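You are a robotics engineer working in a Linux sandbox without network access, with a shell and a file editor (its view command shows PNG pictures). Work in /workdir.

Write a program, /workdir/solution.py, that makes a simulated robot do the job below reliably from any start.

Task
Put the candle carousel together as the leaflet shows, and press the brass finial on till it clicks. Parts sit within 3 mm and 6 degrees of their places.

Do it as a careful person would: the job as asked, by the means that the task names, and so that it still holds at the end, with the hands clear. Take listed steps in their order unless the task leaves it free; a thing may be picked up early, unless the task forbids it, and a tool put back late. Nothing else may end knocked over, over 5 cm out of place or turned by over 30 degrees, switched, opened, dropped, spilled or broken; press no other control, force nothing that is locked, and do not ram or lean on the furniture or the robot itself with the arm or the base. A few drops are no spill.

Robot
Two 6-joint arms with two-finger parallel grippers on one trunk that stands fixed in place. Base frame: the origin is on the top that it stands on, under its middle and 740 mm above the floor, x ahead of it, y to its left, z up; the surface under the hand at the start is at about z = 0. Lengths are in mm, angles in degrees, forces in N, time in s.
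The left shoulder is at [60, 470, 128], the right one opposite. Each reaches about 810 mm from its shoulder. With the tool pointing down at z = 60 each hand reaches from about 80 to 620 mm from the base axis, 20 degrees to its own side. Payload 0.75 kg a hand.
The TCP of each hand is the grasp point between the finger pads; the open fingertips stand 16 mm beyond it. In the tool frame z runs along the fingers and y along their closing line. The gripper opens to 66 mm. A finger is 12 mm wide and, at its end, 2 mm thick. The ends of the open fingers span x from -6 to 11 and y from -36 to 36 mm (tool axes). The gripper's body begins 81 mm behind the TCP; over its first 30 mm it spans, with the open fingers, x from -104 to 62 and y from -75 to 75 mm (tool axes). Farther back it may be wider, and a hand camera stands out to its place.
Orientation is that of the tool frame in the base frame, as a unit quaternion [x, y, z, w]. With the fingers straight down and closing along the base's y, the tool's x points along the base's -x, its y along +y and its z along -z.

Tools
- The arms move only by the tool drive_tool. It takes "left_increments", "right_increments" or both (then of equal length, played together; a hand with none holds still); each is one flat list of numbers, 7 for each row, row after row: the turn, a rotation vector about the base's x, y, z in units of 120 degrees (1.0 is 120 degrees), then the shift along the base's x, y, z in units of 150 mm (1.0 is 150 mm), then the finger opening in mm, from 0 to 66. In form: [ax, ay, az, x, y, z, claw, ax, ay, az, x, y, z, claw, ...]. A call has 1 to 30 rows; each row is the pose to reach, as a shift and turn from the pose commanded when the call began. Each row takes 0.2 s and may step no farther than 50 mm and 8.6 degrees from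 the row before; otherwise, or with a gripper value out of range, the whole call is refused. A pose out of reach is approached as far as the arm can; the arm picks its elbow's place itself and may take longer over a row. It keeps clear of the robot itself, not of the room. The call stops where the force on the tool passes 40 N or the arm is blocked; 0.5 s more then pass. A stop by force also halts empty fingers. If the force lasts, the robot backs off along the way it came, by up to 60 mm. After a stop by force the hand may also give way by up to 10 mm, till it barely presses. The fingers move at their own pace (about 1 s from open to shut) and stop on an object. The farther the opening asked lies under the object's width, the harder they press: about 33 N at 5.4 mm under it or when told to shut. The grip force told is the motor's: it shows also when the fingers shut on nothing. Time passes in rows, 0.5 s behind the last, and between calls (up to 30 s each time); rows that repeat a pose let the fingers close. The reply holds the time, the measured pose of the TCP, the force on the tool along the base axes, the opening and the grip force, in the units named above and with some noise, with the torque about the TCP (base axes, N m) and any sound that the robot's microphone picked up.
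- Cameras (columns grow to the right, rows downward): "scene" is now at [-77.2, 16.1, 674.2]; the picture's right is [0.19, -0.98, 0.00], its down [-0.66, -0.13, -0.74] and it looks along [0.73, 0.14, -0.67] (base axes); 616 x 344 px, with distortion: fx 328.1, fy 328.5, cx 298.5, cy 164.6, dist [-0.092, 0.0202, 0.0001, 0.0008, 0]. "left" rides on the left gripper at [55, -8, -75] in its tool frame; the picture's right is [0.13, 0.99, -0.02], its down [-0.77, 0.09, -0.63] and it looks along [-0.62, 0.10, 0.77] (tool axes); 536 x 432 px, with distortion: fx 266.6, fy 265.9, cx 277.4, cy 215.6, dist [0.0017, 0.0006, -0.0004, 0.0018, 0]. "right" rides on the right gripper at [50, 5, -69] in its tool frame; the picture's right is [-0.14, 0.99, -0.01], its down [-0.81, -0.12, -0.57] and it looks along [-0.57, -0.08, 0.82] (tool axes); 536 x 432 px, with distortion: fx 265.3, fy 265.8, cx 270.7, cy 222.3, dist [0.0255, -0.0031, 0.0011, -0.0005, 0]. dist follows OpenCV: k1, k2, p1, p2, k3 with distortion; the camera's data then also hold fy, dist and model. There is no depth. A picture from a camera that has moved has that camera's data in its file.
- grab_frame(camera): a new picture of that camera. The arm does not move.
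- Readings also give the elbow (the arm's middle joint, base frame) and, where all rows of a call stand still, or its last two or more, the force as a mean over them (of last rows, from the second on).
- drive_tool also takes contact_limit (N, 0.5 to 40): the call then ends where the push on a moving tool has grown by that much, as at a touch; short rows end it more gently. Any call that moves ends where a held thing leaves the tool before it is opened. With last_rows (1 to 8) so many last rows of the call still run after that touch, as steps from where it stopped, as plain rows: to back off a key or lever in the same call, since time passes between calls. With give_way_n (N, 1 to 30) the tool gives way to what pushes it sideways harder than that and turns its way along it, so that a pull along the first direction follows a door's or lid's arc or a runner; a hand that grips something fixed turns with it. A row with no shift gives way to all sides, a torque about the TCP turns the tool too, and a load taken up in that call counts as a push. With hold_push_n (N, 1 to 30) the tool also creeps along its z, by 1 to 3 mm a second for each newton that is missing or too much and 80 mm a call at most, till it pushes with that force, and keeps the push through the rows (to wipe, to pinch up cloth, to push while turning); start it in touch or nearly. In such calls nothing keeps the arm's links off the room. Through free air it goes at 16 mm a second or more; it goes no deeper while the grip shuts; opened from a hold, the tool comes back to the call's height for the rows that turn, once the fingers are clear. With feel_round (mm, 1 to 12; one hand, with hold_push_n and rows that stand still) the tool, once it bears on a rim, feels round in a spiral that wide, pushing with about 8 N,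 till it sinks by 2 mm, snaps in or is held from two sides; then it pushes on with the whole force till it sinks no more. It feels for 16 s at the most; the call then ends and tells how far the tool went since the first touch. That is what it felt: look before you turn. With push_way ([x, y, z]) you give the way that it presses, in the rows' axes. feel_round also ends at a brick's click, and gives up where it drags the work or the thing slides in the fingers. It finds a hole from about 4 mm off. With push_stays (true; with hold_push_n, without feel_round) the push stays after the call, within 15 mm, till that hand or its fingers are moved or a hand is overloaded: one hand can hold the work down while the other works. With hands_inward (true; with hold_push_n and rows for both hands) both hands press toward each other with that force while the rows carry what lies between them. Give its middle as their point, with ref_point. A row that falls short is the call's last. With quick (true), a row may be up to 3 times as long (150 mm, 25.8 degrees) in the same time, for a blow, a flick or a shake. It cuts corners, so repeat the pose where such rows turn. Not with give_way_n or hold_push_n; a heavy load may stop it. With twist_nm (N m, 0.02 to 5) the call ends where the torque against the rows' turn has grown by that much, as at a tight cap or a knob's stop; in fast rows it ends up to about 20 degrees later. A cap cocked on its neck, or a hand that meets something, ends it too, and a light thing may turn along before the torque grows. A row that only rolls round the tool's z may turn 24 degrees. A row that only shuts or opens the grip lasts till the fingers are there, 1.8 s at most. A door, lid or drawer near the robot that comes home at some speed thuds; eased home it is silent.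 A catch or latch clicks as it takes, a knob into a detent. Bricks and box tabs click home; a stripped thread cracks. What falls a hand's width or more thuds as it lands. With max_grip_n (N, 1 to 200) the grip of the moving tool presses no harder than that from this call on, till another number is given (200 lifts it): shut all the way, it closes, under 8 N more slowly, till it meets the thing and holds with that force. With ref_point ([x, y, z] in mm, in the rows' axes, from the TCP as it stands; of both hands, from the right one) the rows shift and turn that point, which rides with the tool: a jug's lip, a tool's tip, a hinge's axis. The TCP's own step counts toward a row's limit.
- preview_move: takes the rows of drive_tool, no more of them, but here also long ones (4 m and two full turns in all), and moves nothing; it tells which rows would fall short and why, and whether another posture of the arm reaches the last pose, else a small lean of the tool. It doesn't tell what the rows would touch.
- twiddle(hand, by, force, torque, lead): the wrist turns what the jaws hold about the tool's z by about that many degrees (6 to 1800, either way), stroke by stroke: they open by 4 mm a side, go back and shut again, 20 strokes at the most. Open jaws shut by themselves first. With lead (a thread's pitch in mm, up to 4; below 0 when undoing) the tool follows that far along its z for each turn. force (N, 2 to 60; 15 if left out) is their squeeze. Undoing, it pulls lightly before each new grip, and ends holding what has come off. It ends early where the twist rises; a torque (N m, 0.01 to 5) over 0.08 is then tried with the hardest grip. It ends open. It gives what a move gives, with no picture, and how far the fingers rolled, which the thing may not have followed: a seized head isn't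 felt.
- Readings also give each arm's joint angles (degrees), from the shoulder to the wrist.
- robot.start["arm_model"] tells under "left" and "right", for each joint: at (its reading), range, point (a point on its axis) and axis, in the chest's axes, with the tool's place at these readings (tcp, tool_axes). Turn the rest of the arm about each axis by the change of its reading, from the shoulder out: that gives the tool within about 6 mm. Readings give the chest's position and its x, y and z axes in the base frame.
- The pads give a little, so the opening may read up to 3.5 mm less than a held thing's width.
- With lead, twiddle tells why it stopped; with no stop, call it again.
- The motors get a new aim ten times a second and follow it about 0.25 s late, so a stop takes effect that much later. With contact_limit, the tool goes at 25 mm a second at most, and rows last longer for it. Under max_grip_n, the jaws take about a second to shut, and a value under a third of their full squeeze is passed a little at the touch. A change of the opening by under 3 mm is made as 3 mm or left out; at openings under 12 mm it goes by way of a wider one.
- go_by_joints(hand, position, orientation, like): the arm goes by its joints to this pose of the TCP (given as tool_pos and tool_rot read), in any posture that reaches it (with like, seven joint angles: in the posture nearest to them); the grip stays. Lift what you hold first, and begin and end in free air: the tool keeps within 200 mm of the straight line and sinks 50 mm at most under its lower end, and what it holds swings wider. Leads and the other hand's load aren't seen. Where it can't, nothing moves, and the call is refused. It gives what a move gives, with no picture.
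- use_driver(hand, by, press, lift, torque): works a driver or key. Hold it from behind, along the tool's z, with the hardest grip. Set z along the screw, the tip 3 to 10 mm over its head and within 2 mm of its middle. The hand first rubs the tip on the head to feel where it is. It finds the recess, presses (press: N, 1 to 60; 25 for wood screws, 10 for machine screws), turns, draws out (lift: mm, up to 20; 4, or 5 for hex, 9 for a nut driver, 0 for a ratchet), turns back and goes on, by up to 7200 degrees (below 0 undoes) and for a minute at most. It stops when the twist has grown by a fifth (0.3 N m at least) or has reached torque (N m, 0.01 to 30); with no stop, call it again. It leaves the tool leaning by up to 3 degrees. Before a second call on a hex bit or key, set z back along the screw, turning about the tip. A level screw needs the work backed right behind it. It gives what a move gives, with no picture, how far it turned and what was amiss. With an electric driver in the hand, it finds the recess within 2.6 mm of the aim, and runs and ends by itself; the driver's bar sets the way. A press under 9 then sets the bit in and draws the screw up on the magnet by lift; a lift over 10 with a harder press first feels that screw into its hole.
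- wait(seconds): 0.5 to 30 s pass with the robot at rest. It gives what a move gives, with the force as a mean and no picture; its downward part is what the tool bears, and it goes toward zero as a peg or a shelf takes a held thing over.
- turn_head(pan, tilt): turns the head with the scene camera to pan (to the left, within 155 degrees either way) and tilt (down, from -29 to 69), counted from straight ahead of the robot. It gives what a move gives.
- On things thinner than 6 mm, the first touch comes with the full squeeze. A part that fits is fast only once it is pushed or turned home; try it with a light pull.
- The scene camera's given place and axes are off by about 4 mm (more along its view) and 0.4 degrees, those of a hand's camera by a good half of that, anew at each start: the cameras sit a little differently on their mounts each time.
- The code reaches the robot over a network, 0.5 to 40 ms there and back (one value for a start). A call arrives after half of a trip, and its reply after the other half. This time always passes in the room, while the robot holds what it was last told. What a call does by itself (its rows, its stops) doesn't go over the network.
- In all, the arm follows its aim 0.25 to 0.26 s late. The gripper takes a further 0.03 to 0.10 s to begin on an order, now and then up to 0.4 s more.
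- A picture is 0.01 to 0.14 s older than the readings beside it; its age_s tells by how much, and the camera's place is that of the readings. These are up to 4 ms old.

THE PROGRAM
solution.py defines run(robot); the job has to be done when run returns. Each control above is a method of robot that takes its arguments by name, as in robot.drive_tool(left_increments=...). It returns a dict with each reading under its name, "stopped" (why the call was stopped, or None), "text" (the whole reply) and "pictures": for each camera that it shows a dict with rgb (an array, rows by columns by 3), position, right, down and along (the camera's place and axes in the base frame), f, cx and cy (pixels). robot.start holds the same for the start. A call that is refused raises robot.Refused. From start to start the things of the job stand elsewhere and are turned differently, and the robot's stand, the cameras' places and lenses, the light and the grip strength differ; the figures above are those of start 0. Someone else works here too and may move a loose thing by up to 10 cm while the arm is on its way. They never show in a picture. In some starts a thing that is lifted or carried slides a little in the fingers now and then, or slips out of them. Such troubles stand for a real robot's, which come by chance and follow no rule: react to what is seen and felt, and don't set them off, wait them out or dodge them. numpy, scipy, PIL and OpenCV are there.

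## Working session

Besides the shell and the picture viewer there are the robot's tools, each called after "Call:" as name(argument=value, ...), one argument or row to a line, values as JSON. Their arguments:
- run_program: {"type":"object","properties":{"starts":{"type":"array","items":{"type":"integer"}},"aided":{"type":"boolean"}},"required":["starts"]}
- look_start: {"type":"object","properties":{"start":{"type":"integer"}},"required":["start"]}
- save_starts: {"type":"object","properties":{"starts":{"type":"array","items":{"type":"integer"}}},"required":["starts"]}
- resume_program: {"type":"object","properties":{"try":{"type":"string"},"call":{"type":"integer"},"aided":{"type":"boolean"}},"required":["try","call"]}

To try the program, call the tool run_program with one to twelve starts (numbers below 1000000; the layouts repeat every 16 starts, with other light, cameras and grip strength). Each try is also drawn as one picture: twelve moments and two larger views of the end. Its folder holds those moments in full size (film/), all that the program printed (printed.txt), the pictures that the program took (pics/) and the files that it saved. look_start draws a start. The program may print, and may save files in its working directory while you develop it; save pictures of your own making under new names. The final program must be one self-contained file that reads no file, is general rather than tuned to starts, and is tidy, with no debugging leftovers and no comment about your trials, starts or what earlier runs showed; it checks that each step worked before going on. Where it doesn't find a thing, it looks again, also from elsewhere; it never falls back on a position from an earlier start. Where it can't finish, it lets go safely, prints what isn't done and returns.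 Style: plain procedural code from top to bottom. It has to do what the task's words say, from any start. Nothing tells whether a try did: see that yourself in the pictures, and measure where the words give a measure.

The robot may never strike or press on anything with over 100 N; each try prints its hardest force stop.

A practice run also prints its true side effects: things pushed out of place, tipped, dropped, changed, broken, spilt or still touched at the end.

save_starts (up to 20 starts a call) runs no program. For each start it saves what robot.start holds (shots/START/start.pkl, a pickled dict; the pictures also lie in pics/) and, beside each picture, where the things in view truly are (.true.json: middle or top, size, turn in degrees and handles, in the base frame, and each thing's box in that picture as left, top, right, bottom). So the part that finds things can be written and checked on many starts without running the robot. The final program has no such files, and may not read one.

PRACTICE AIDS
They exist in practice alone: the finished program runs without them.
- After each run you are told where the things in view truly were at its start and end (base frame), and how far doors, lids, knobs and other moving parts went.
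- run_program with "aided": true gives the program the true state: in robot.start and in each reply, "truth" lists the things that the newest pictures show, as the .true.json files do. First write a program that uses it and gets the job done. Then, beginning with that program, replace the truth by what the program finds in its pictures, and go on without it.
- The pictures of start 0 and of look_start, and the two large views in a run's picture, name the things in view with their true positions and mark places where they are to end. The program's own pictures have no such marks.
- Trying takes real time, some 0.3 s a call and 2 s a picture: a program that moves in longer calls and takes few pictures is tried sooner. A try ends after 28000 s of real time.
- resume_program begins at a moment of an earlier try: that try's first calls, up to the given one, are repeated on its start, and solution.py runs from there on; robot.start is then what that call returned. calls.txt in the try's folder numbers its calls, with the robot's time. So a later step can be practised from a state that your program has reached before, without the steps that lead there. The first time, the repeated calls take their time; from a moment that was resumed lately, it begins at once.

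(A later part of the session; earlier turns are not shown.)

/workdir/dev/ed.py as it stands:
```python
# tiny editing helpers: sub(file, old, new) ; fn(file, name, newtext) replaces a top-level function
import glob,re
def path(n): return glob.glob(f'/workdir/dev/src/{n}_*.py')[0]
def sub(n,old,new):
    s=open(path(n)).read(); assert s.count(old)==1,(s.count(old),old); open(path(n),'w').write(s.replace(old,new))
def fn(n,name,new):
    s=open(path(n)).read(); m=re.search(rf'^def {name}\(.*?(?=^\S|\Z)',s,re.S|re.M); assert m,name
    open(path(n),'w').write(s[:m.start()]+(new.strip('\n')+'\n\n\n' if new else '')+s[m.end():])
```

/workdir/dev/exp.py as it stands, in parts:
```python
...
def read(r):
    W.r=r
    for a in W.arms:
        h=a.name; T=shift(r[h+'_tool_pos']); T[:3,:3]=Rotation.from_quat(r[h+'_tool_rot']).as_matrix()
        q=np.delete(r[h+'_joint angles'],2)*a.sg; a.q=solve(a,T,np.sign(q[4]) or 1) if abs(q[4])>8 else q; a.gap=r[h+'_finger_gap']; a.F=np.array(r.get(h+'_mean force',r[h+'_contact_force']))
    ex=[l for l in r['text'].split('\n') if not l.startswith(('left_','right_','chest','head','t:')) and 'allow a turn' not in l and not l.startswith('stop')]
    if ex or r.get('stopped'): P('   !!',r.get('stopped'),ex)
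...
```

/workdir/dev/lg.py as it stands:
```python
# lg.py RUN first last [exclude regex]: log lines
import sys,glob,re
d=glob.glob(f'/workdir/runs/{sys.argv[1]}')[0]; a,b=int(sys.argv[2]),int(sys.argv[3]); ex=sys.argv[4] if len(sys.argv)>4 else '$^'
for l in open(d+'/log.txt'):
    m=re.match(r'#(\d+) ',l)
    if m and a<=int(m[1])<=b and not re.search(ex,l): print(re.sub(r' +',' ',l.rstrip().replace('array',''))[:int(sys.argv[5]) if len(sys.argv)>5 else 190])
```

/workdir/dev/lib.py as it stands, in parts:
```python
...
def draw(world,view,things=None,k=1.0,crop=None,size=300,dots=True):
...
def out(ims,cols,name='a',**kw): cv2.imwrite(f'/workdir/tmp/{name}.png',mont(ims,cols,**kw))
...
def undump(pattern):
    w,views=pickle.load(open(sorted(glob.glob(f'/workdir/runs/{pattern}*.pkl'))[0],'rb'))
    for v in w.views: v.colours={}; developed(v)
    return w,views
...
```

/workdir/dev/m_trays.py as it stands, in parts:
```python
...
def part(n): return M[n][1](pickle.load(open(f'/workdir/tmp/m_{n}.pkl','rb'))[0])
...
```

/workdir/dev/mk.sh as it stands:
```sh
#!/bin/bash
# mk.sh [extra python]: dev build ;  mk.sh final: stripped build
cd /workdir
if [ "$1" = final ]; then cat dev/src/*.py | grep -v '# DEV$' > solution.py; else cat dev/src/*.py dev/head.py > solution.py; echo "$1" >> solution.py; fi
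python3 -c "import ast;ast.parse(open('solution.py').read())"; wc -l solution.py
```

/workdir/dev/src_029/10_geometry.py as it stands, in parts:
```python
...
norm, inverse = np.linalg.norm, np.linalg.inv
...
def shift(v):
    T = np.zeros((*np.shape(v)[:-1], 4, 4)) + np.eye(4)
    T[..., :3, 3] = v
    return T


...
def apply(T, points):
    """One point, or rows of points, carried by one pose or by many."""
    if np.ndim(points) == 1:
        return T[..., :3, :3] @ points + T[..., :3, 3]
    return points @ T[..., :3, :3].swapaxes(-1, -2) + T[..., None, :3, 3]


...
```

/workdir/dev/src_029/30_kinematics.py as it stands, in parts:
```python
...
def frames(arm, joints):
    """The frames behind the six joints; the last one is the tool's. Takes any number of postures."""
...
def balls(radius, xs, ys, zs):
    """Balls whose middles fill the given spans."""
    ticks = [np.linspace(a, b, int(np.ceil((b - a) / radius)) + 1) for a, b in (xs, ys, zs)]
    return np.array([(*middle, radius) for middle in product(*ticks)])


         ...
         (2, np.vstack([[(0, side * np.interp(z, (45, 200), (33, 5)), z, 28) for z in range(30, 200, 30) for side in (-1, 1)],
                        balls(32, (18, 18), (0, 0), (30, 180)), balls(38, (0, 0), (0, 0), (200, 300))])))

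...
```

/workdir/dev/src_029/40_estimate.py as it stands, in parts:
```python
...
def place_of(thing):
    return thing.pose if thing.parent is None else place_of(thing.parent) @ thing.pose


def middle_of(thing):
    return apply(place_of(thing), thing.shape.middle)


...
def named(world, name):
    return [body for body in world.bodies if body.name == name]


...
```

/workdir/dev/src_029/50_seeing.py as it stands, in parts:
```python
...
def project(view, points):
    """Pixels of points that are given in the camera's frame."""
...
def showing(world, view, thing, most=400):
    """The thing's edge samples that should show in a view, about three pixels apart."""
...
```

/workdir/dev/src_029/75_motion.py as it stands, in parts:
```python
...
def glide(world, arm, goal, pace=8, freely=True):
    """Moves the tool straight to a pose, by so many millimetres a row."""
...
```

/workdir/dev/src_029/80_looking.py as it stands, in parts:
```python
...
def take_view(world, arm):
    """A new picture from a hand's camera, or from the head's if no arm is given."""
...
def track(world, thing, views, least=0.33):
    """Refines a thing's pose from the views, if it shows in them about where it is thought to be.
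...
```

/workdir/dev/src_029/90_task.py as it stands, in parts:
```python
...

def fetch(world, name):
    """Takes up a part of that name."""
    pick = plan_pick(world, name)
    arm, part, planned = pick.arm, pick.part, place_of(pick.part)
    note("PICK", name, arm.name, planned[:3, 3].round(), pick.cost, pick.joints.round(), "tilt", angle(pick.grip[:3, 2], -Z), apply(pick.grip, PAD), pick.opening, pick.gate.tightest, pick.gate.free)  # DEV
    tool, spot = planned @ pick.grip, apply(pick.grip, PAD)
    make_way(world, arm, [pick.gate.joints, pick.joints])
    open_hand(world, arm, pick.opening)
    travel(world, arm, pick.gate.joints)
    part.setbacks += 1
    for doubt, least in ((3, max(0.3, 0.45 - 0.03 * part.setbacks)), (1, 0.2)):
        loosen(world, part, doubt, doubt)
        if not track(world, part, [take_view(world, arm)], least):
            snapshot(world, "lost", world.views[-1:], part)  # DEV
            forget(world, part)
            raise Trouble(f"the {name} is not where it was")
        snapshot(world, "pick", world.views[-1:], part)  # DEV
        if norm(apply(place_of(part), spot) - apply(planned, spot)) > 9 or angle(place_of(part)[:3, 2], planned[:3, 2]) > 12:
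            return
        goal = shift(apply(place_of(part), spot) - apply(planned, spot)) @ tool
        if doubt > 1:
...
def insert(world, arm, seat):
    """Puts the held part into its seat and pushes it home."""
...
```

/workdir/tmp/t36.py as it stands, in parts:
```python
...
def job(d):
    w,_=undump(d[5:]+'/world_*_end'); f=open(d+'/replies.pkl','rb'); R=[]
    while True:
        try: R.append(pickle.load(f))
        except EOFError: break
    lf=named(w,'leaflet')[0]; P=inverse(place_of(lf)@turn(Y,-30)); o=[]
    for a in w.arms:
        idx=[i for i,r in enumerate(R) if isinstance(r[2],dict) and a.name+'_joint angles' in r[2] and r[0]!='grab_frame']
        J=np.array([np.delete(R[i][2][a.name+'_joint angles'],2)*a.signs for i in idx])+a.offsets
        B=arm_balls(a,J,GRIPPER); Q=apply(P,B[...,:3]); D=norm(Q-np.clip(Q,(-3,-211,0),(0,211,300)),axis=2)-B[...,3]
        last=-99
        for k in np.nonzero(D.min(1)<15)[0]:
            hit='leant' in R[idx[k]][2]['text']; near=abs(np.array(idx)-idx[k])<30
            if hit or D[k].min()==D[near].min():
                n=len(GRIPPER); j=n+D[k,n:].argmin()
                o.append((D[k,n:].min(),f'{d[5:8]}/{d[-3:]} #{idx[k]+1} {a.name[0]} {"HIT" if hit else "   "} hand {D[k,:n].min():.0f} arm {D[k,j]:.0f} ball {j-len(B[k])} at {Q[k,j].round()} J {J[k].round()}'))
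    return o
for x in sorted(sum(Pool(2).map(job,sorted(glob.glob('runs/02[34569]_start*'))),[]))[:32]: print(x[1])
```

```bash
cd /workdir && sed -i "s/if hit or D\[k\].min()==D\[near\].min():/if (hit or D[k].min()==D[near].min()) and idx[k]-last>30:\n                last=idx[k]/; s/\[:32\]: print(x\[1\])/[:200]:\n    if ' ball -1 ' in x[1] or ' ball -2 ' in x[1] or ' ball -3 ' in x[1] or 'HIT' in x[1]: print(x[1])/; s/D.min(1)<15/D.min(1)<25/" tmp/t36.py; python3 tmp/t36.py | head -24; sed -n 1,40p dev/src/30_kinematics.py | cut -c1-160
```

```text
023/127 #204 l HIT hand 92 arm -1 ball -22 at [ 25. 184. 309.] J [-64.  48.  53.  42.  67. -80.]
023/127 #171 l HIT hand 93 arm -1 ball -22 at [ 24. 184. 311.] J [-64.  48.  53.  43.  67. -81.]
029/131 #403 r     hand 2 arm 8 ball -1 at [ 46.  48. 191.] J [ 71.  39.  78. -83.  63. -68.]
025/136 #329 l     hand 16 arm 11 ball -2 at [ 49. 212. 172.] J [-55.  29. 108.   7. -22.  -4.]
029/132 #433 r     hand 10 arm 11 ball -1 at [ 49.  65. 240.] J [ 71.  34.  77. -43.  80. 111.]
026/152 #308 r     hand 11 arm 13 ball -1 at [ 51.  31. 233.] J [ 71.  32.  84. -47.  57.  93.]
029/132 #397 r HIT hand 12 arm 13 ball -1 at [ 51.  65. 241.] J [ 71.  34.  77. -43.  80. 111.]
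029/129 #740 r HIT hand 16 arm 13 ball -1 at [ 51. -37. 232.] J [ 72.  35.  78. -54.  41.  79.]
024/132 #417 r     hand 12 arm 13 ball -1 at [ 51.  73. 236.] J [ 71.  36.  75. -42.  81. 111.]
023/123 #586 l     hand 11 arm 14 ball -1 at [ 52. 166. 140.] J [-48.  20. 128.  13. -34.  -8.]
023/124 #563 l     hand 8 arm 14 ball -1 at [ 52. 206. 139.] J [-52.  20. 125.  -0. -32.   1.]
025/136 #403 r     hand 12 arm 15 ball -1 at [ 53.   5. 232.] J [ 70.  28.  91. -50.  48.  88.]
029/129 #800 r     hand 14 arm 15 ball -1 at [ 53. -17. 245.] J [ 73.  38.  71. -45.  51.  73.]
023/126 #591 l     hand 13 arm 17 ball -1 at [ 55. 192. 150.] J [-57.  19. 124. -22. -26.  15.]
029/129 #622 r     hand 10 arm 21 ball -1 at [  59. -186.  141.] J [ 60.  24. 117.  36. -22. -26.]
024/130 #565 r     hand 9 arm 25 ball -1 at [  63. -218.  149.] J [ 41.  18. 126. -29. -21.  20.]
029/134 #623 r     hand 18 arm 25 ball -2 at [  63. -211.  168.] J [  43.   21.  122.  144.   25. -156.]
023/120 #340 r     hand 25 arm 27 ball -1 at [ 65. -37. 225.] J [ 67.  21. 102. -53.  42.  88.]
024/135 #508 l     hand 23 arm 28 ball -1 at [ 66. 167. 145.] J [-49.  13. 135.  10. -34.  -6.]
023/126 #376 l     hand 25 arm 29 ball -1 at [ 67. 191. 144.] J [-55.  20. 122. -10. -28.   7.]
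026/154 #1095 l     hand 19 arm 32 ball -1 at [-35. 273. 225.] J [-68.  12. 130.  63.  58. -94.]
025/140 #959 r     hand -7 arm 32 ball -1 at [  65. -238.   51.] J [ 39.  37. 113. -57. -73.  25.]
023/125 #618 r     hand 18 arm 34 ball -1 at [  72. -209.  140.] J [  46.   23.  117.  147.   29. -158.]
024/135 #624 r     hand 10 arm 36 ball -3 at [  74. -203.  242.] J [ 66.  27.  96. -28.  29.  44.]
# ---------------------------------------------------------------- the arms' kinematics

SHOULDERS = {"left": np.array([60.0, 470, 128]), "right": np.array([60.0, -470, 128])}
UPPER_ARM, FOREARM, HAND = np.array([59.55, 0, 300]), 300.0, 199.8
JOINTS = ((0 * Z, Z), (0 * Z, Y), (UPPER_ARM, Y), (FOREARM * Z, Z), (0 * Z, Y), (HAND * Z, Z))
LOWEST, HIGHEST = np.array([-110, -70, 27, -163, -93, -163]), np.array([110, 64, 160, 163, 115, 163])


def frames(arm, joints):
    """The frames behind the six joints; the last one is the tool's. Takes any number of postures."""
    joints = np.asarray(joints, float)
    T, chain = shift(SHOULDERS[arm.name]), []
    for j, (reach, axis) in enumerate(JOINTS):
        T = T @ shift(reach) @ turn(axis, joints[..., j])
        chain.append(T)
    return np.stack(chain, -3)


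def solve(arm, tool, bend=1):
    """Joint angles for tool poses, with the wrist bent to the given side; NaN where out of reach."""
    R = tool[..., :3, :3]
    x, y, z = np.moveaxis(tool[..., :3, 3] - R[..., 2] * HAND - SHOULDERS[arm.name], -1, 0)
    upper, crank = norm(UPPER_ARM), np.arctan2(UPPER_ARM[0], UPPER_ARM[2])
    cosine = (x * x + y * y + z * z - upper ** 2 - FOREARM ** 2) / (2 * upper * FOREARM)
    elbow = np.arccos(np.where(abs(cosine) <= 1, cosine, np.nan))
    lean = np.arctan2(np.hypot(x, y), z) - np.arctan2(FOREARM * np.sin(elbow), upper + FOREARM * cosine)
    joints = np.stack([np.arctan2(y, x), lean - crank, elbow + crank, 0 * x, 0 * x, 0 * x], -1) / DEG
    M = frames(arm, joints)[..., 2, :3, :3].swapaxes(-1, -2) @ R
    joints[..., 3] = np.arctan2(bend * M[..., 1, 2], bend * M[..., 0, 2]) / DEG
    joints[..., 4] = bend * np.arccos(np.clip(M[..., 2, 2], -1, 1)) / DEG
    joints[..., 5] = np.arctan2(bend * M[..., 2, 1], -bend * M[..., 2, 0]) / DEG
    return joints


def tool_at(arm, joints):
    """Where the tool truly is in the room at these postures."""
    return arm.parent.pose @ frames(arm, joints)[..., -1, :, :] @ arm.hand.pose


def joints_for(arm, tools, bend):
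```

```bash
cd /workdir && python3 - <<'E'
s=open('tmp/t36.py').read()
s=s.replace("J {J[k].round()}'","J {J[k].round()} n3 {-(P@a.parent.pose@frames(a,J[k])[3])[0,:3]} n4 {-(P@a.parent.pose@frames(a,J[k])[4])[0,:3]}'")
open('tmp/t36.py','w').write(s)
E
python3 tmp/t36.py | sed -n 3,16p | sed -E 's/hand.*at//; s/ +/ /g'; python3 dev/lg.py 029_start132 397 470 '^(?!.*(leant|TROUB|PICK|PLACE))' 150
```

```text
029/131 #403 r [ 46. 48. 191.] J [ 71. 39. 78. -83. 63. -68.] n3 [-0.78 0.61 0.1 ] n4 [-0.44 0.61 -0.65]
025/136 #329 l [ 49. 212. 172.] J [-55. 29. 108. 7. -22. -4.] n3 [ 0.68 -0.73 -0.03] n4 [ 0.62 -0.73 -0.29]
029/132 #433 r [ 49. 65. 240.] J [ 71. 34. 77. -43. 80. 111.] n3 [-0.21 0.97 0.09] n4 [-0.12 0.97 -0.19]
026/152 #308 r [ 51. 31. 233.] J [ 71. 32. 84. -47. 57. 93.] n3 [-0.27 0.96 0.07] n4 [-0.2 0.96 -0.19]
029/132 #397 r HIT [ 51. 65. 241.] J [ 71. 34. 77. -43. 80. 111.] n3 [-0.21 0.97 0.08] n4 [-0.12 0.97 -0.19]
029/129 #740 r HIT [ 51. -37. 232.] J [ 72. 35. 78. -54. 41. 79.] n3 [-0.38 0.92 0.08] n4 [-0.34 0.92 -0.19]
024/132 #417 r [ 51. 73. 236.] J [ 71. 36. 75. -42. 81. 111.] n3 [-0.2 0.98 0.07] n4 [-0.1 0.98 -0.18]
023/123 #586 l [ 52. 166. 140.] J [-48. 20. 128. 13. -34. -8.] n3 [ 0.59 -0.8 0.1 ] n4 [ 0.55 -0.8 -0.25]
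023/124 #563 l [ 52. 206. 139.] J [-52. 20. 125. -0. -32. 1.] n3 [ 0.67 -0.72 0.15] n4 [ 0.65 -0.72 -0.23]
025/136 #403 r [ 53. 5. 232.] J [ 70. 28. 91. -50. 48. 88.] n3 [-0.31 0.95 0.08] n4 [-0.26 0.95 -0.17]
029/129 #800 r [ 53. -17. 245.] J [ 73. 38. 71. -45. 51. 73.] n3 [-0.24 0.97 0.05] n4 [-0.19 0.97 -0.16]
023/126 #591 l [ 55. 192. 150.] J [-57. 19. 124. -22. -26. 15.] n3 [ 0.85 -0.5 0.17] n4 [ 0.84 -0.5 -0.23]
029/129 #622 r [ 59. -186. 141.] J [ 60. 24. 117. 36. -22. -26.] n3 [0.92 0.33 0.2 ] n4 [ 0.93 0.33 -0.17]
024/130 #565 r [ 63. -218. 149.] J [ 41. 18. 126. -29. -21. 20.] n3 [0.43 0.9 0.03] n4 [ 0.42 0.9 -0.13]
#397 text ['the right forearm leant on something, up to 6 N']
#397 TROUBLE an arm touched something
#398 text ['the right forearm leant on something, up to 5 N']
#411 PLACE pillar base [355. -67. 10.] 0.20 [ 71. 34. 78. -43. 79. 111.] 14.13 32.00
#436 PLACED pillar True
#436 PICK candle right [ 440. -283. 6.] 0.06 [ 28. 11. 110. -1. 46. 2.] tilt 12.00 [-0. 0. 41.96] 40.09 12.99 32.00
#447 PLACE candle base [ 339. -125. 24.] 0.02 [ 56. 15. 102. -9. 54. 36.] 18.10 32.00
```

```bash
cd /workdir && python3 - <<'E'
import sys; sys.path.insert(0,'dev')
from ed import *
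sub(30,'balls(38, (0, 0), (0, 0), (200, 300))])))','balls(38, (0, 0), (0, 0), (200, 300))])),\n         (3, np.array([(0, y, z, 26) for y in (-29, 29) for z in (-35, 0)])))')
E
cat > tmp/t34.py <<'E'
import sys; sys.path.insert(0,'/workdir/dev')
from lib import *
ims=[]
for f,n in (('029_start131/world_0741_trouble','vane'),('029_start131/world_0758_trouble','vane'),('029_start131/world_1174_trouble','finial')):
    w,_=undump(f); p=[p for p in named(w,n) if not p.known][0]; v=w.views[-1]
    print(project(v,apply(inverse(place_of(v)),middle_of(p))),apply(inverse(place_of(v.arm.hand)),middle_of(p)))
    ims.append(draw(w,v,[p],k=.75))
out(ims,3)
E
python3 tmp/t34.py; python3 dev/lg.py 029_start131 775 830 '^(?!.*(leant|TROUB|PICK|PLACE|find|track vane))' 150;  python3 dev/lg.py 029_start131 1165 1195 '^(?!.*(finial))' 150; grep -h "track.*False" runs/02[3469]_start*/log.txt | awk '$6<25' | awk '{print $3}' | sort | uniq -c; grep -n "def glide" -A42 dev/src/75_motion.py
```

```text
[ 358.21 -105.56] [63.71 14.57 94.29]
[ 385.01 -192.32] [ 84.29  20.99 106.83]
[279.01 156.18] [-16.98   1.86  52.97]
#781 track vane tray True 0.72 258 [ 0. -0.04 -0. 0. -0. -0. ]
#783 track vane tray True 0.52 187 [-0.01 0.02 0.01 -0. 0. 0. ]
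#785 track vane tray True 0.81 196 [-0. -0.04 -0. 0. -0. -0. ]
#787 track vane tray True 0.61 207 [ 0. -0. 0. 0. 0. -0.]
#787 find vane [661. 54. 3.] 0.91 0.67 363 0.94
#787 PICK vane left [636. 9. 7.] 15.30 [-36. 62. 39. -16. 35. 71.] tilt 15.10 [ 6.31 -1.12 8.66] 29.69 3.97 31.96
#791 track vane True 0.87 69 [-0.33 -0.24 -0.79 -0.96 -0.05 -0.05]
#793 track vane True 0.88 75 [-0.17 -0.26 -0.2 0.43 0.19 -0.03]
#798 track vane True 0.62 55 [-0.42 0.08 -0.17 0.5 -0.66 0.01]
#798 PLACE vane table [660. 359. 8.] 6.05 [-21. 40. 80. 50. 40. -32.] 19.26 32.00
#801 TROUBLE the vane slipped out of the fingers
#808 track vane tray False 0.18 176 [-0. 0. 0. -0. -0. -0.]
#810 track vane tray False 0.28 196 [ 0. 0. 0. -0. 0. 0.]
#813 track vane tray False 0.25 278 [ 0. 0. 0. -0. -0. -0.]
#815 track vane tray False 0.10 230 [ 0. -0. 0. 0. 0. -0.]
#815 find vane tray [482. 207. 1.] 1.00 0.55 1154 1.23
#815 find vane [538. 154. 26.] 1.00 0.81 387 1.15
#815 find vane [632. 67. 5.] 0.79 0.77 461 1.09
#815 find vane [557. 212. 19.] 0.99 0.73 247 1.03
#815 find vane [413. 253. 24.] 0.99 0.70 157 0.90
#820 track vane tray True 0.64 199 [ 0.02 0.06 -0. 0. 0. -0.02]
#822 track vane tray True 0.70 196 [ 0.05 0.29 -0.01 0. 0. -0.02]
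#824 track vane tray True 0.68 280 [ 0.06 0.04 -0. -0. -0. -0.01]
#824 find vane [396. 196. 25.] 1.00 0.81 469 1.14
#828 track vane tray True 0.58 139 [ 0.01 0.07 -0. -0. 0. 0.01]
#830 track vane tray True 0.69 183 [0.1 0.21 0. 0. 0. 0.04]
#1170 PICK finial left [668. 260. 11.] 3.38 [-31. 57. 44. 33. 70. 105.] tilt 54.00 [ 0. 0. 26.16] 47.87 9.53 32.00
#1174 track finial False 0.10 66 [ 0. 0. -0. -0. 0. 0.]
#1174 TROUBLE the finial is not where it was
#1174 === step 58 t 1782.00 real 2977 cpu 564 size 102.17 seated 19 unknown ['finial']
#1186 find finial [609. 266. 14.] 0.16 0.70 90 1.15
#1186 PICK finial left [627. 273. 12.] 7.46 [-33. 38. 84. 55. 44. -94.] tilt 42.00 [-3.25 1.27 26.4 ] 39.87 7.72 32.00
#1189 track finial True 0.73 55 [-1.22 -0.58 -0.04 -0.88 1.62 0.95]
#1191 track finial True 0.75 49 [ 0.35 0.49 0.89 0.24 -0.28 -0.72]
     76 base
    275 pillar
    103 spindle
   1065 toadstool
    645 tree
    156 vane
97:def glide(world, arm, goal, pace=8, freely=True):
98-    """Moves the tool straight to a pose, by so many millimetres a row."""
99-    tool = place_of(arm.hand)
100-    way = untwist(inverse(tool) @ goal)
101-    rows = int(max(norm(way[:3]), norm(way[3:]) * 150) / pace) + 1
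102-    path = joints_for(arm, tool @ twist(np.linspace(0 * way, way, rows + 1)[1:]), bend_of(posture(arm)))
103-    if leeway(path).min() < -5 or abs(np.diff([posture(arm), *path], axis=0)).max() > 30:
104-        raise Trouble(f"a pose is out of the {arm.name} arm's reach")
105-    follow(world, arm, path, freely)
106-    note("glide", arm.name, (goal[:3, 3] - tool[:3, 3]).round(), "err", place_of(arm.hand)[:3, 3] - goal[:3, 3], "F", world.reply[arm.name + "_contact_force"])  # DEV
107-
108-
109-def line_up(world, arm, goal, tip, within):
110-    """Brings a point that rides with the tool closely to its place, each time with the few joints that serve best."""
111-    weights = 1 / errors((within, within, 1.5), 1.0)
112-    for count in range(14):
113-        tool = place_of(arm.hand)
114-        if arm.lift > 9.5:  # it bears on something
115-            goal = shift(Z * (apply(tool, tip) - apply(goal, tip) + 1.6)) @ goal
116-        miss = np.r_[apply(goal, tip) - apply(tool, tip), untwist(goal @ inverse(tool))[3:]] * weights
117-        if max(norm(miss[:2]), abs(miss[2]), norm(miss[3:])) < 1:
118-            break
119-        J = weights[:, None] * levers(arm, posture(arm), apply(tool, tip)) * DEG
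120-        choices = np.array(list(product((0, 1), repeat=6))[1:])
121-        steps = np.linalg.pinv(J * choices[:, None]) @ miss
122-        costs = ((steps @ J.T - miss) ** 2).sum(1) + 0.3 * choices @ ((J * SCATTER) ** 2).sum(0)
123-        follow(world, arm, posture(arm) + steps[costs.argmin()])
124-    note("line_up", count, miss[:3] / weights[:3])  # DEV
125-
126-
127-def press(world, arm, point, force):
128-    """Leans on what is under the point with about that force, by giving each joint its share of it."""
129-    torques = force @ levers(arm, posture(arm), point)[:3] / 1000
130-    follow(world, arm, posture(arm) + np.outer((0.5, 1), torques / STIFFNESS), freely=False)
131-
132-
133-def back_out(world, arm):
134-    """Leaves a tight spot on a straight way; fingers that aren't to carry anything open first."""
135-    if not arm.load and not arm.claw:
136-        set_claw(world, arm, arm.gap + 14)
137-    room = surroundings(world)
138-    if clearance(room, arm, posture(arm)[None], bulk_of(arm))[0] < ROOMY - 8:
139-        room.company = [posture(partner(world, arm))]
```

View /workdir/tmp/a.png

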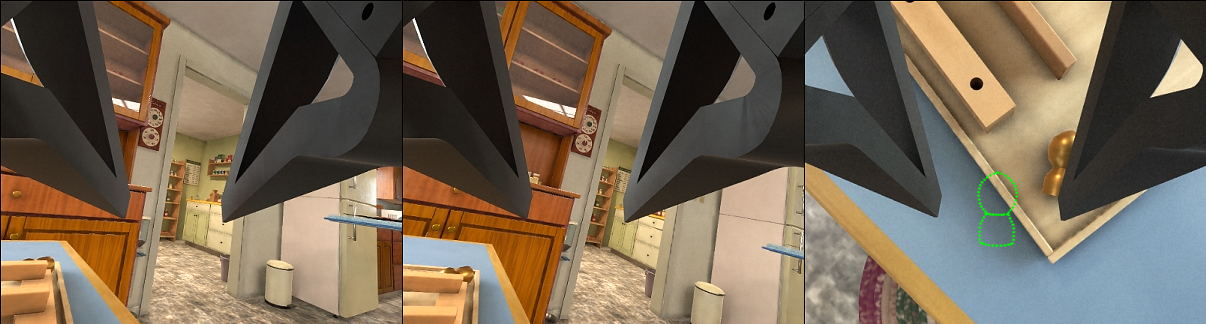

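```bash
cd /workdir && python3 - <<'E'
import sys,glob,re,collections; sys.path.insert(0,'dev')
from ed import *
C=collections.defaultdict(list)
for f in glob.glob('runs/02[3469]_start*/log.txt'):
    n=None
    for l in open(f):
        a=l.split()
        if len(a)>2 and a[1]=='PICK': n=a[2]
        elif n and len(a)>5 and a[1]=='track' and a[2]==n and a[3]!='tray': C[n].append(int(a[5])); n=None
for n,c in C.items(): print(n,len(c),sorted(c)[:6])
sub(90,'''def fetch(world, name):''','''def sight_of(world, arm, part, tool):
    """A picture of the part from the hand, which goes on toward the tool pose while its camera looks past the part."""
    for _ in range(5):
        view, way = take_view(world, arm), (place_of(arm.hand) - tool)[:3, 3]
        if len(showing(world, view, part)) > 25 or norm(way) < 25:
            break
        glide(world, arm, shift(0.6 * way) @ tool)
    return view


def fetch(world, name):''')
sub(90,'if not track(world, part, [take_view(world, arm)], least):','if not track(world, part, [sight_of(world, arm, part, tool)], least):')
E
cat tmp/t_plan.py | head -50; (timeout 3000 python3 tmp/t_plan.py > tmp/plan.out 2>&1 &) ; python3 dev/lg.py 029_start133 1105 1120 'still|spin |settle|track|twin' 150
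```

```text
spindle 33 [249, 250, 256, 258, 262, 274]
tree 33 [103, 104, 106, 116, 117, 119]
toadstool 34 [63, 63, 64, 68, 68, 69]
pillar 141 [85, 94, 98, 100, 102, 102]
candle 134 [36, 38, 42, 45, 47, 48]
cross 32 [96, 134, 226, 229, 233, 238]
hub 36 [94, 110, 119, 123, 130, 165]
vane 235 [0, 0, 0, 33, 38, 38]
finial 34 [44, 53, 55, 63, 63, 64]
import sys; sys.path.insert(0,'dev')
from lib import *
from multiprocessing import Pool
DX=float(os.environ.get('DX',0))
def job(s):
    w=fresh(s); o=f'{s}:'; t0=time.time(); w.bodies[0].pose=shift(X*DX)@w.bodies[0].pose
    for name,n in STEPS:
        o+=f' |{name[:3]}'
        for it in range(2*n+8):
            if all(p.seat for p in named(w,name)): break
            try:
                if plan:=plan_preparation(w,name):
                    b=plan.body; p0=place_of(b); b.pose=inverse(place_of(b.parent))@plan.sweep[-1]@p0; a=heading(plan.sweep[-1][:3,0]); c=sum(x.cost for x in plan.ways)
                    if b.name=='hub': b.pose=b.pose@turn(Z,-10*np.sign(a)); o+=' H'
                    else: o+=f' B{a:.0f}/{norm((place_of(b)-p0)[:3,3]):.0f}'
                    if c>4: o+=f'[{c:.0f}]'
                    continue
                p=plan_pick(w,name); a=p.arm; part=p.part; a.reading=p.joints; a.pose=frames(a,p.joints)[-1]; a.load=part; a.gap=width_of(w,name); part.parent=a.hand; part.pose=inverse(p.grip); part.seat=None
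                o+=f' {a.name[0]}{angle(p.grip[:3,2],-Z):.0f}'+('f' if p.grip[2,0]>0.01 else '')+(f"[{c:.0f}]" if (c:=p.cost)>6 else "")
                q=plan_place(w,a); part.parent=q.carrier; part.pose=q.pose
                if q.depth: part.seat=q
                else: o+=f">t{q.lean:.0f}"
                c=q.cost
                if c>3: o+=f'({c:.0f})'
                a.load=None
            except Trouble as e:
                o+=f' !!{e}'
                for a in w.arms:
                    if a.load: a.load.known=False; a.load=None
                break
    return o+f' {time.time()-t0:.0f}s'
for r in Pool(2).imap(job,[int(a) for a in sys.argv[1:]] or range(16)): print(r,flush=True)
#1106 swing left [-40. 46. 48. 24. 57. -48.] err [ 0.03 0.07 0.08 0.02 -0.1 -0.02]
#1107 swing left [-45. 53. 44. 26. 57. -48.] err [-0.01 -0.31 0.59 -0.09 -0.07 -0.07]
#1109 glide left [ 1. -0. -19.] err [ 0.77 -0.81 0.85] F [2.0, -2.4, 2.5]
#1111 glide left [ 0. 1. -8.] err [0.5 0.6 0.13] F [-0.4, 0.5, 2.4]
#1111 line_up 0 [-0.49 -0.6 -1.12]
#1112 gap 11.20 11.49
#1113 glide left [ 0. 0. 22.] err [-0.8 0.62 0.35] F [-1.4, 0.8, -3.5]
#1114 glide left [0. 0. 7.] err [-0.75 0.83 -1.2 ] F [0.0, 0.3, -3.0]
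#1114 === step 48 t 1593.30 real 2702 cpu 442 size 100.78 seated 18 unknown []
#1115 PLACE vane hub [412. -79. 166.] 0.03 [-57. 32. 60. -3. 54. 5.] 11.14 31.99
#1117 swing right [40. 16. 58. -3. 88. 39.] err [ 0.11 0.11 -0.52 -0.28 0.57 0.33]
#1118 swing right [24. 24. 60. 37. 95. 10.] err [ 0.03 -0.3 0.35 -0.23 -0.29 -0.04]
#1120 glide left [0. 0. 7.] err [ 0.45 -0.41 1.89] F [-2.5, 1.2, -4.0]
#1120 TROUBLE the left arm has no free way
#1120 === step 49 t 1600.60 real 2724 cpu 448 size 100.77 seated 18 unknown []
```

```bash
cd /workdir && for i in $(seq 57); do pgrep -f t_plan.py >/dev/null || break; sleep 10; done; cut -c1-330 tmp/plan.out
```

```text
0: |spi r36 |tre l24 |toa l36 |pil r42 r42 r36 r60f |can r18 r36 B-46/32[6] r24 B-70/18[7] r30 |cro r18 |hub l24 |van l60>t0(6) l12 H l12 H l12 H l12 H l12 H l27>t0(6) l12 |fin l48 118s
1: |spi r36 |tre l30 |toa l36 |pil r42 r42 r42 l54 |can r18 r24 B-46/27[6] r24 B-70/11[9] r36 |cro r24 |hub l24 |van l12 H l12 H l18 H l18 H l20>t0(5) l24 H l6 |fin l48 109s
2: |spi r36 |tre l42 |toa B-47/26[5] l24 |pil r42 r36 r30 r36 |can r12 r24 r18 B-70/7[7] r42 |cro r12 |hub l30 |van l24 H l24 H l24 H l30 H l42 H l30 |fin l48 101s
3: |spi r36 |tre l48 |toa B-38/29[5] l30 |pil r42 r42 r42 r42 |can r18 r12 r24 r18f |cro r0 |hub l30 |van l24 H l18 H l24 H l24 H l18[11] H l18>t1(5) l18 |fin l60 115s
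4: |spi B0/54[4] r36 |tre l48 |toa B-29/0[5] l42(4) |pil r42 r42 r42 r42 |can r6 r18 r30 r18 |cro r0 |hub l42 |van l77[10]>t1(8) l30 H l30 H l30 H l30 H l30 H l29>t0(16) l24 |fin l48 127s
5: |spi r36 |tre l42 |toa l42 |pil r42 r42 r42 r18 |can r18 r18 r12 r18 |cro r177f>t93(49) r36 |hub l179>t109(57) l48f |van l30 H l30 H l30 H l36 H l30 H l30 |fin l48 115s
6: |spi r36 |tre l42 |toa l42 |pil r42 r42 r42 l66 |can r18 r12 B-56/46[6] r18 B-70/14[8] r30 |cro r18 |hub l24 |van l57f>t2(6) l12 H l12 H l12 H l12 H l6 H l24 |fin l60 117s
7: |spi B0/79[4] r36 |tre l24 |toa l42 |pil r42 r42 r42 r54f |can r24 r24 B-56/14[6] r18 B-70/5[7] r30 |cro r24 |hub l12 |van l24 l6 H l6 H l6 H l6 H l18 |fin l48[7] 126s
```

```bash
cd /workdir && for i in $(seq 57); do pgrep -f t_plan.py >/dev/null || break; sleep 10; done; tail -8 tmp/plan.out | cut -c1-330
cp -r dev/src dev/src_030; bash dev/mk.sh ""
```

```text
8: |spi B0/81[4] r36 |tre l24 |toa l30(3) |pil r42 r42 r36 r24 |can r18 r18 r48 B70/0[6] r30 |cro r12 |hub l24 |van l18 H l12 H l12 H l18 H l39[11]>t3(6) l30 H l30 |fin l103>t0(7) l48 130s
9: |spi r36 |tre l24 |toa l18 |pil r42 l42 r42 B-70/50[5] r30 |can r12 r12 B70/0[7] r18 B56/0[7] r18 |cro r24 |hub l12 |van l0 H l6 H l6 H l6 H l6 H l6 |fin l48 139s
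10: |spi B0/85[5] r36 |tre l48 |toa B-38/0[5] l30 |pil r42 r36 r36 r36 |can r18 r24 r30(3) B-70/0[7] r42 |cro r12 |hub l36 |van l86[17]>t3(7) l30 H l30 H l30 H l30 H l21>t0(6) l30 H l18>t0(8) l30 |fin l54[6] 128s
11: |spi r36 |tre l30 |toa l42 |pil r42 r42 r42 B-56/32[5] r30 |can r24 r18 B70/7[6] r12 B46/0[6] r12f |cro r24 |hub l24 |van l12 H l12 H l12 H l18 H l24 H l12 |fin l60[6] 115s
12: |spi r36 |tre l24 |toa l24 |pil r42 r42 r18 B-56/16[5] r36 |can r12 r30 B67/5[6] r18 B35/0[6] B55/0[7] r18 |cro r18 |hub l24 |van l18 H l18 H l18 H l18 H l38>t0(6) l12 H l66f>t2(7) l12 |fin l42[11] 153s
13: |spi r36 |tre l42 |toa B-58/47[5] l18 |pil r42 r36 r36 r42 |can r12 r30 B69/0[6] r18 B35/0[6] r18f |cro r24 |hub l24 |van l53 H l12 H l12 H l12 H l24 H l12 |fin l30 113s
14: |spi r36 |tre l24 |toa l24 |pil r42 r42 r42 B-56/11[5] r30 |can r18 r24 B70/5[7] r12 B35/0[5] B57/0[7] r12 |cro r18 |hub l24 |van l57>t4(6) l12 H l12 H l12 H l12 H l12 H l30 |fin l48 124s
15: |spi r36 |tre l36 |toa l42 |pil r42 r42 r42 B46/33[6] r30 |can r18 r30 r42 B70/15[6] r18 |cro r18 |hub l24 |van l12 H l12 H l12 H l12 H l12 H l18 |fin l54 113s
2326 solution.py
```

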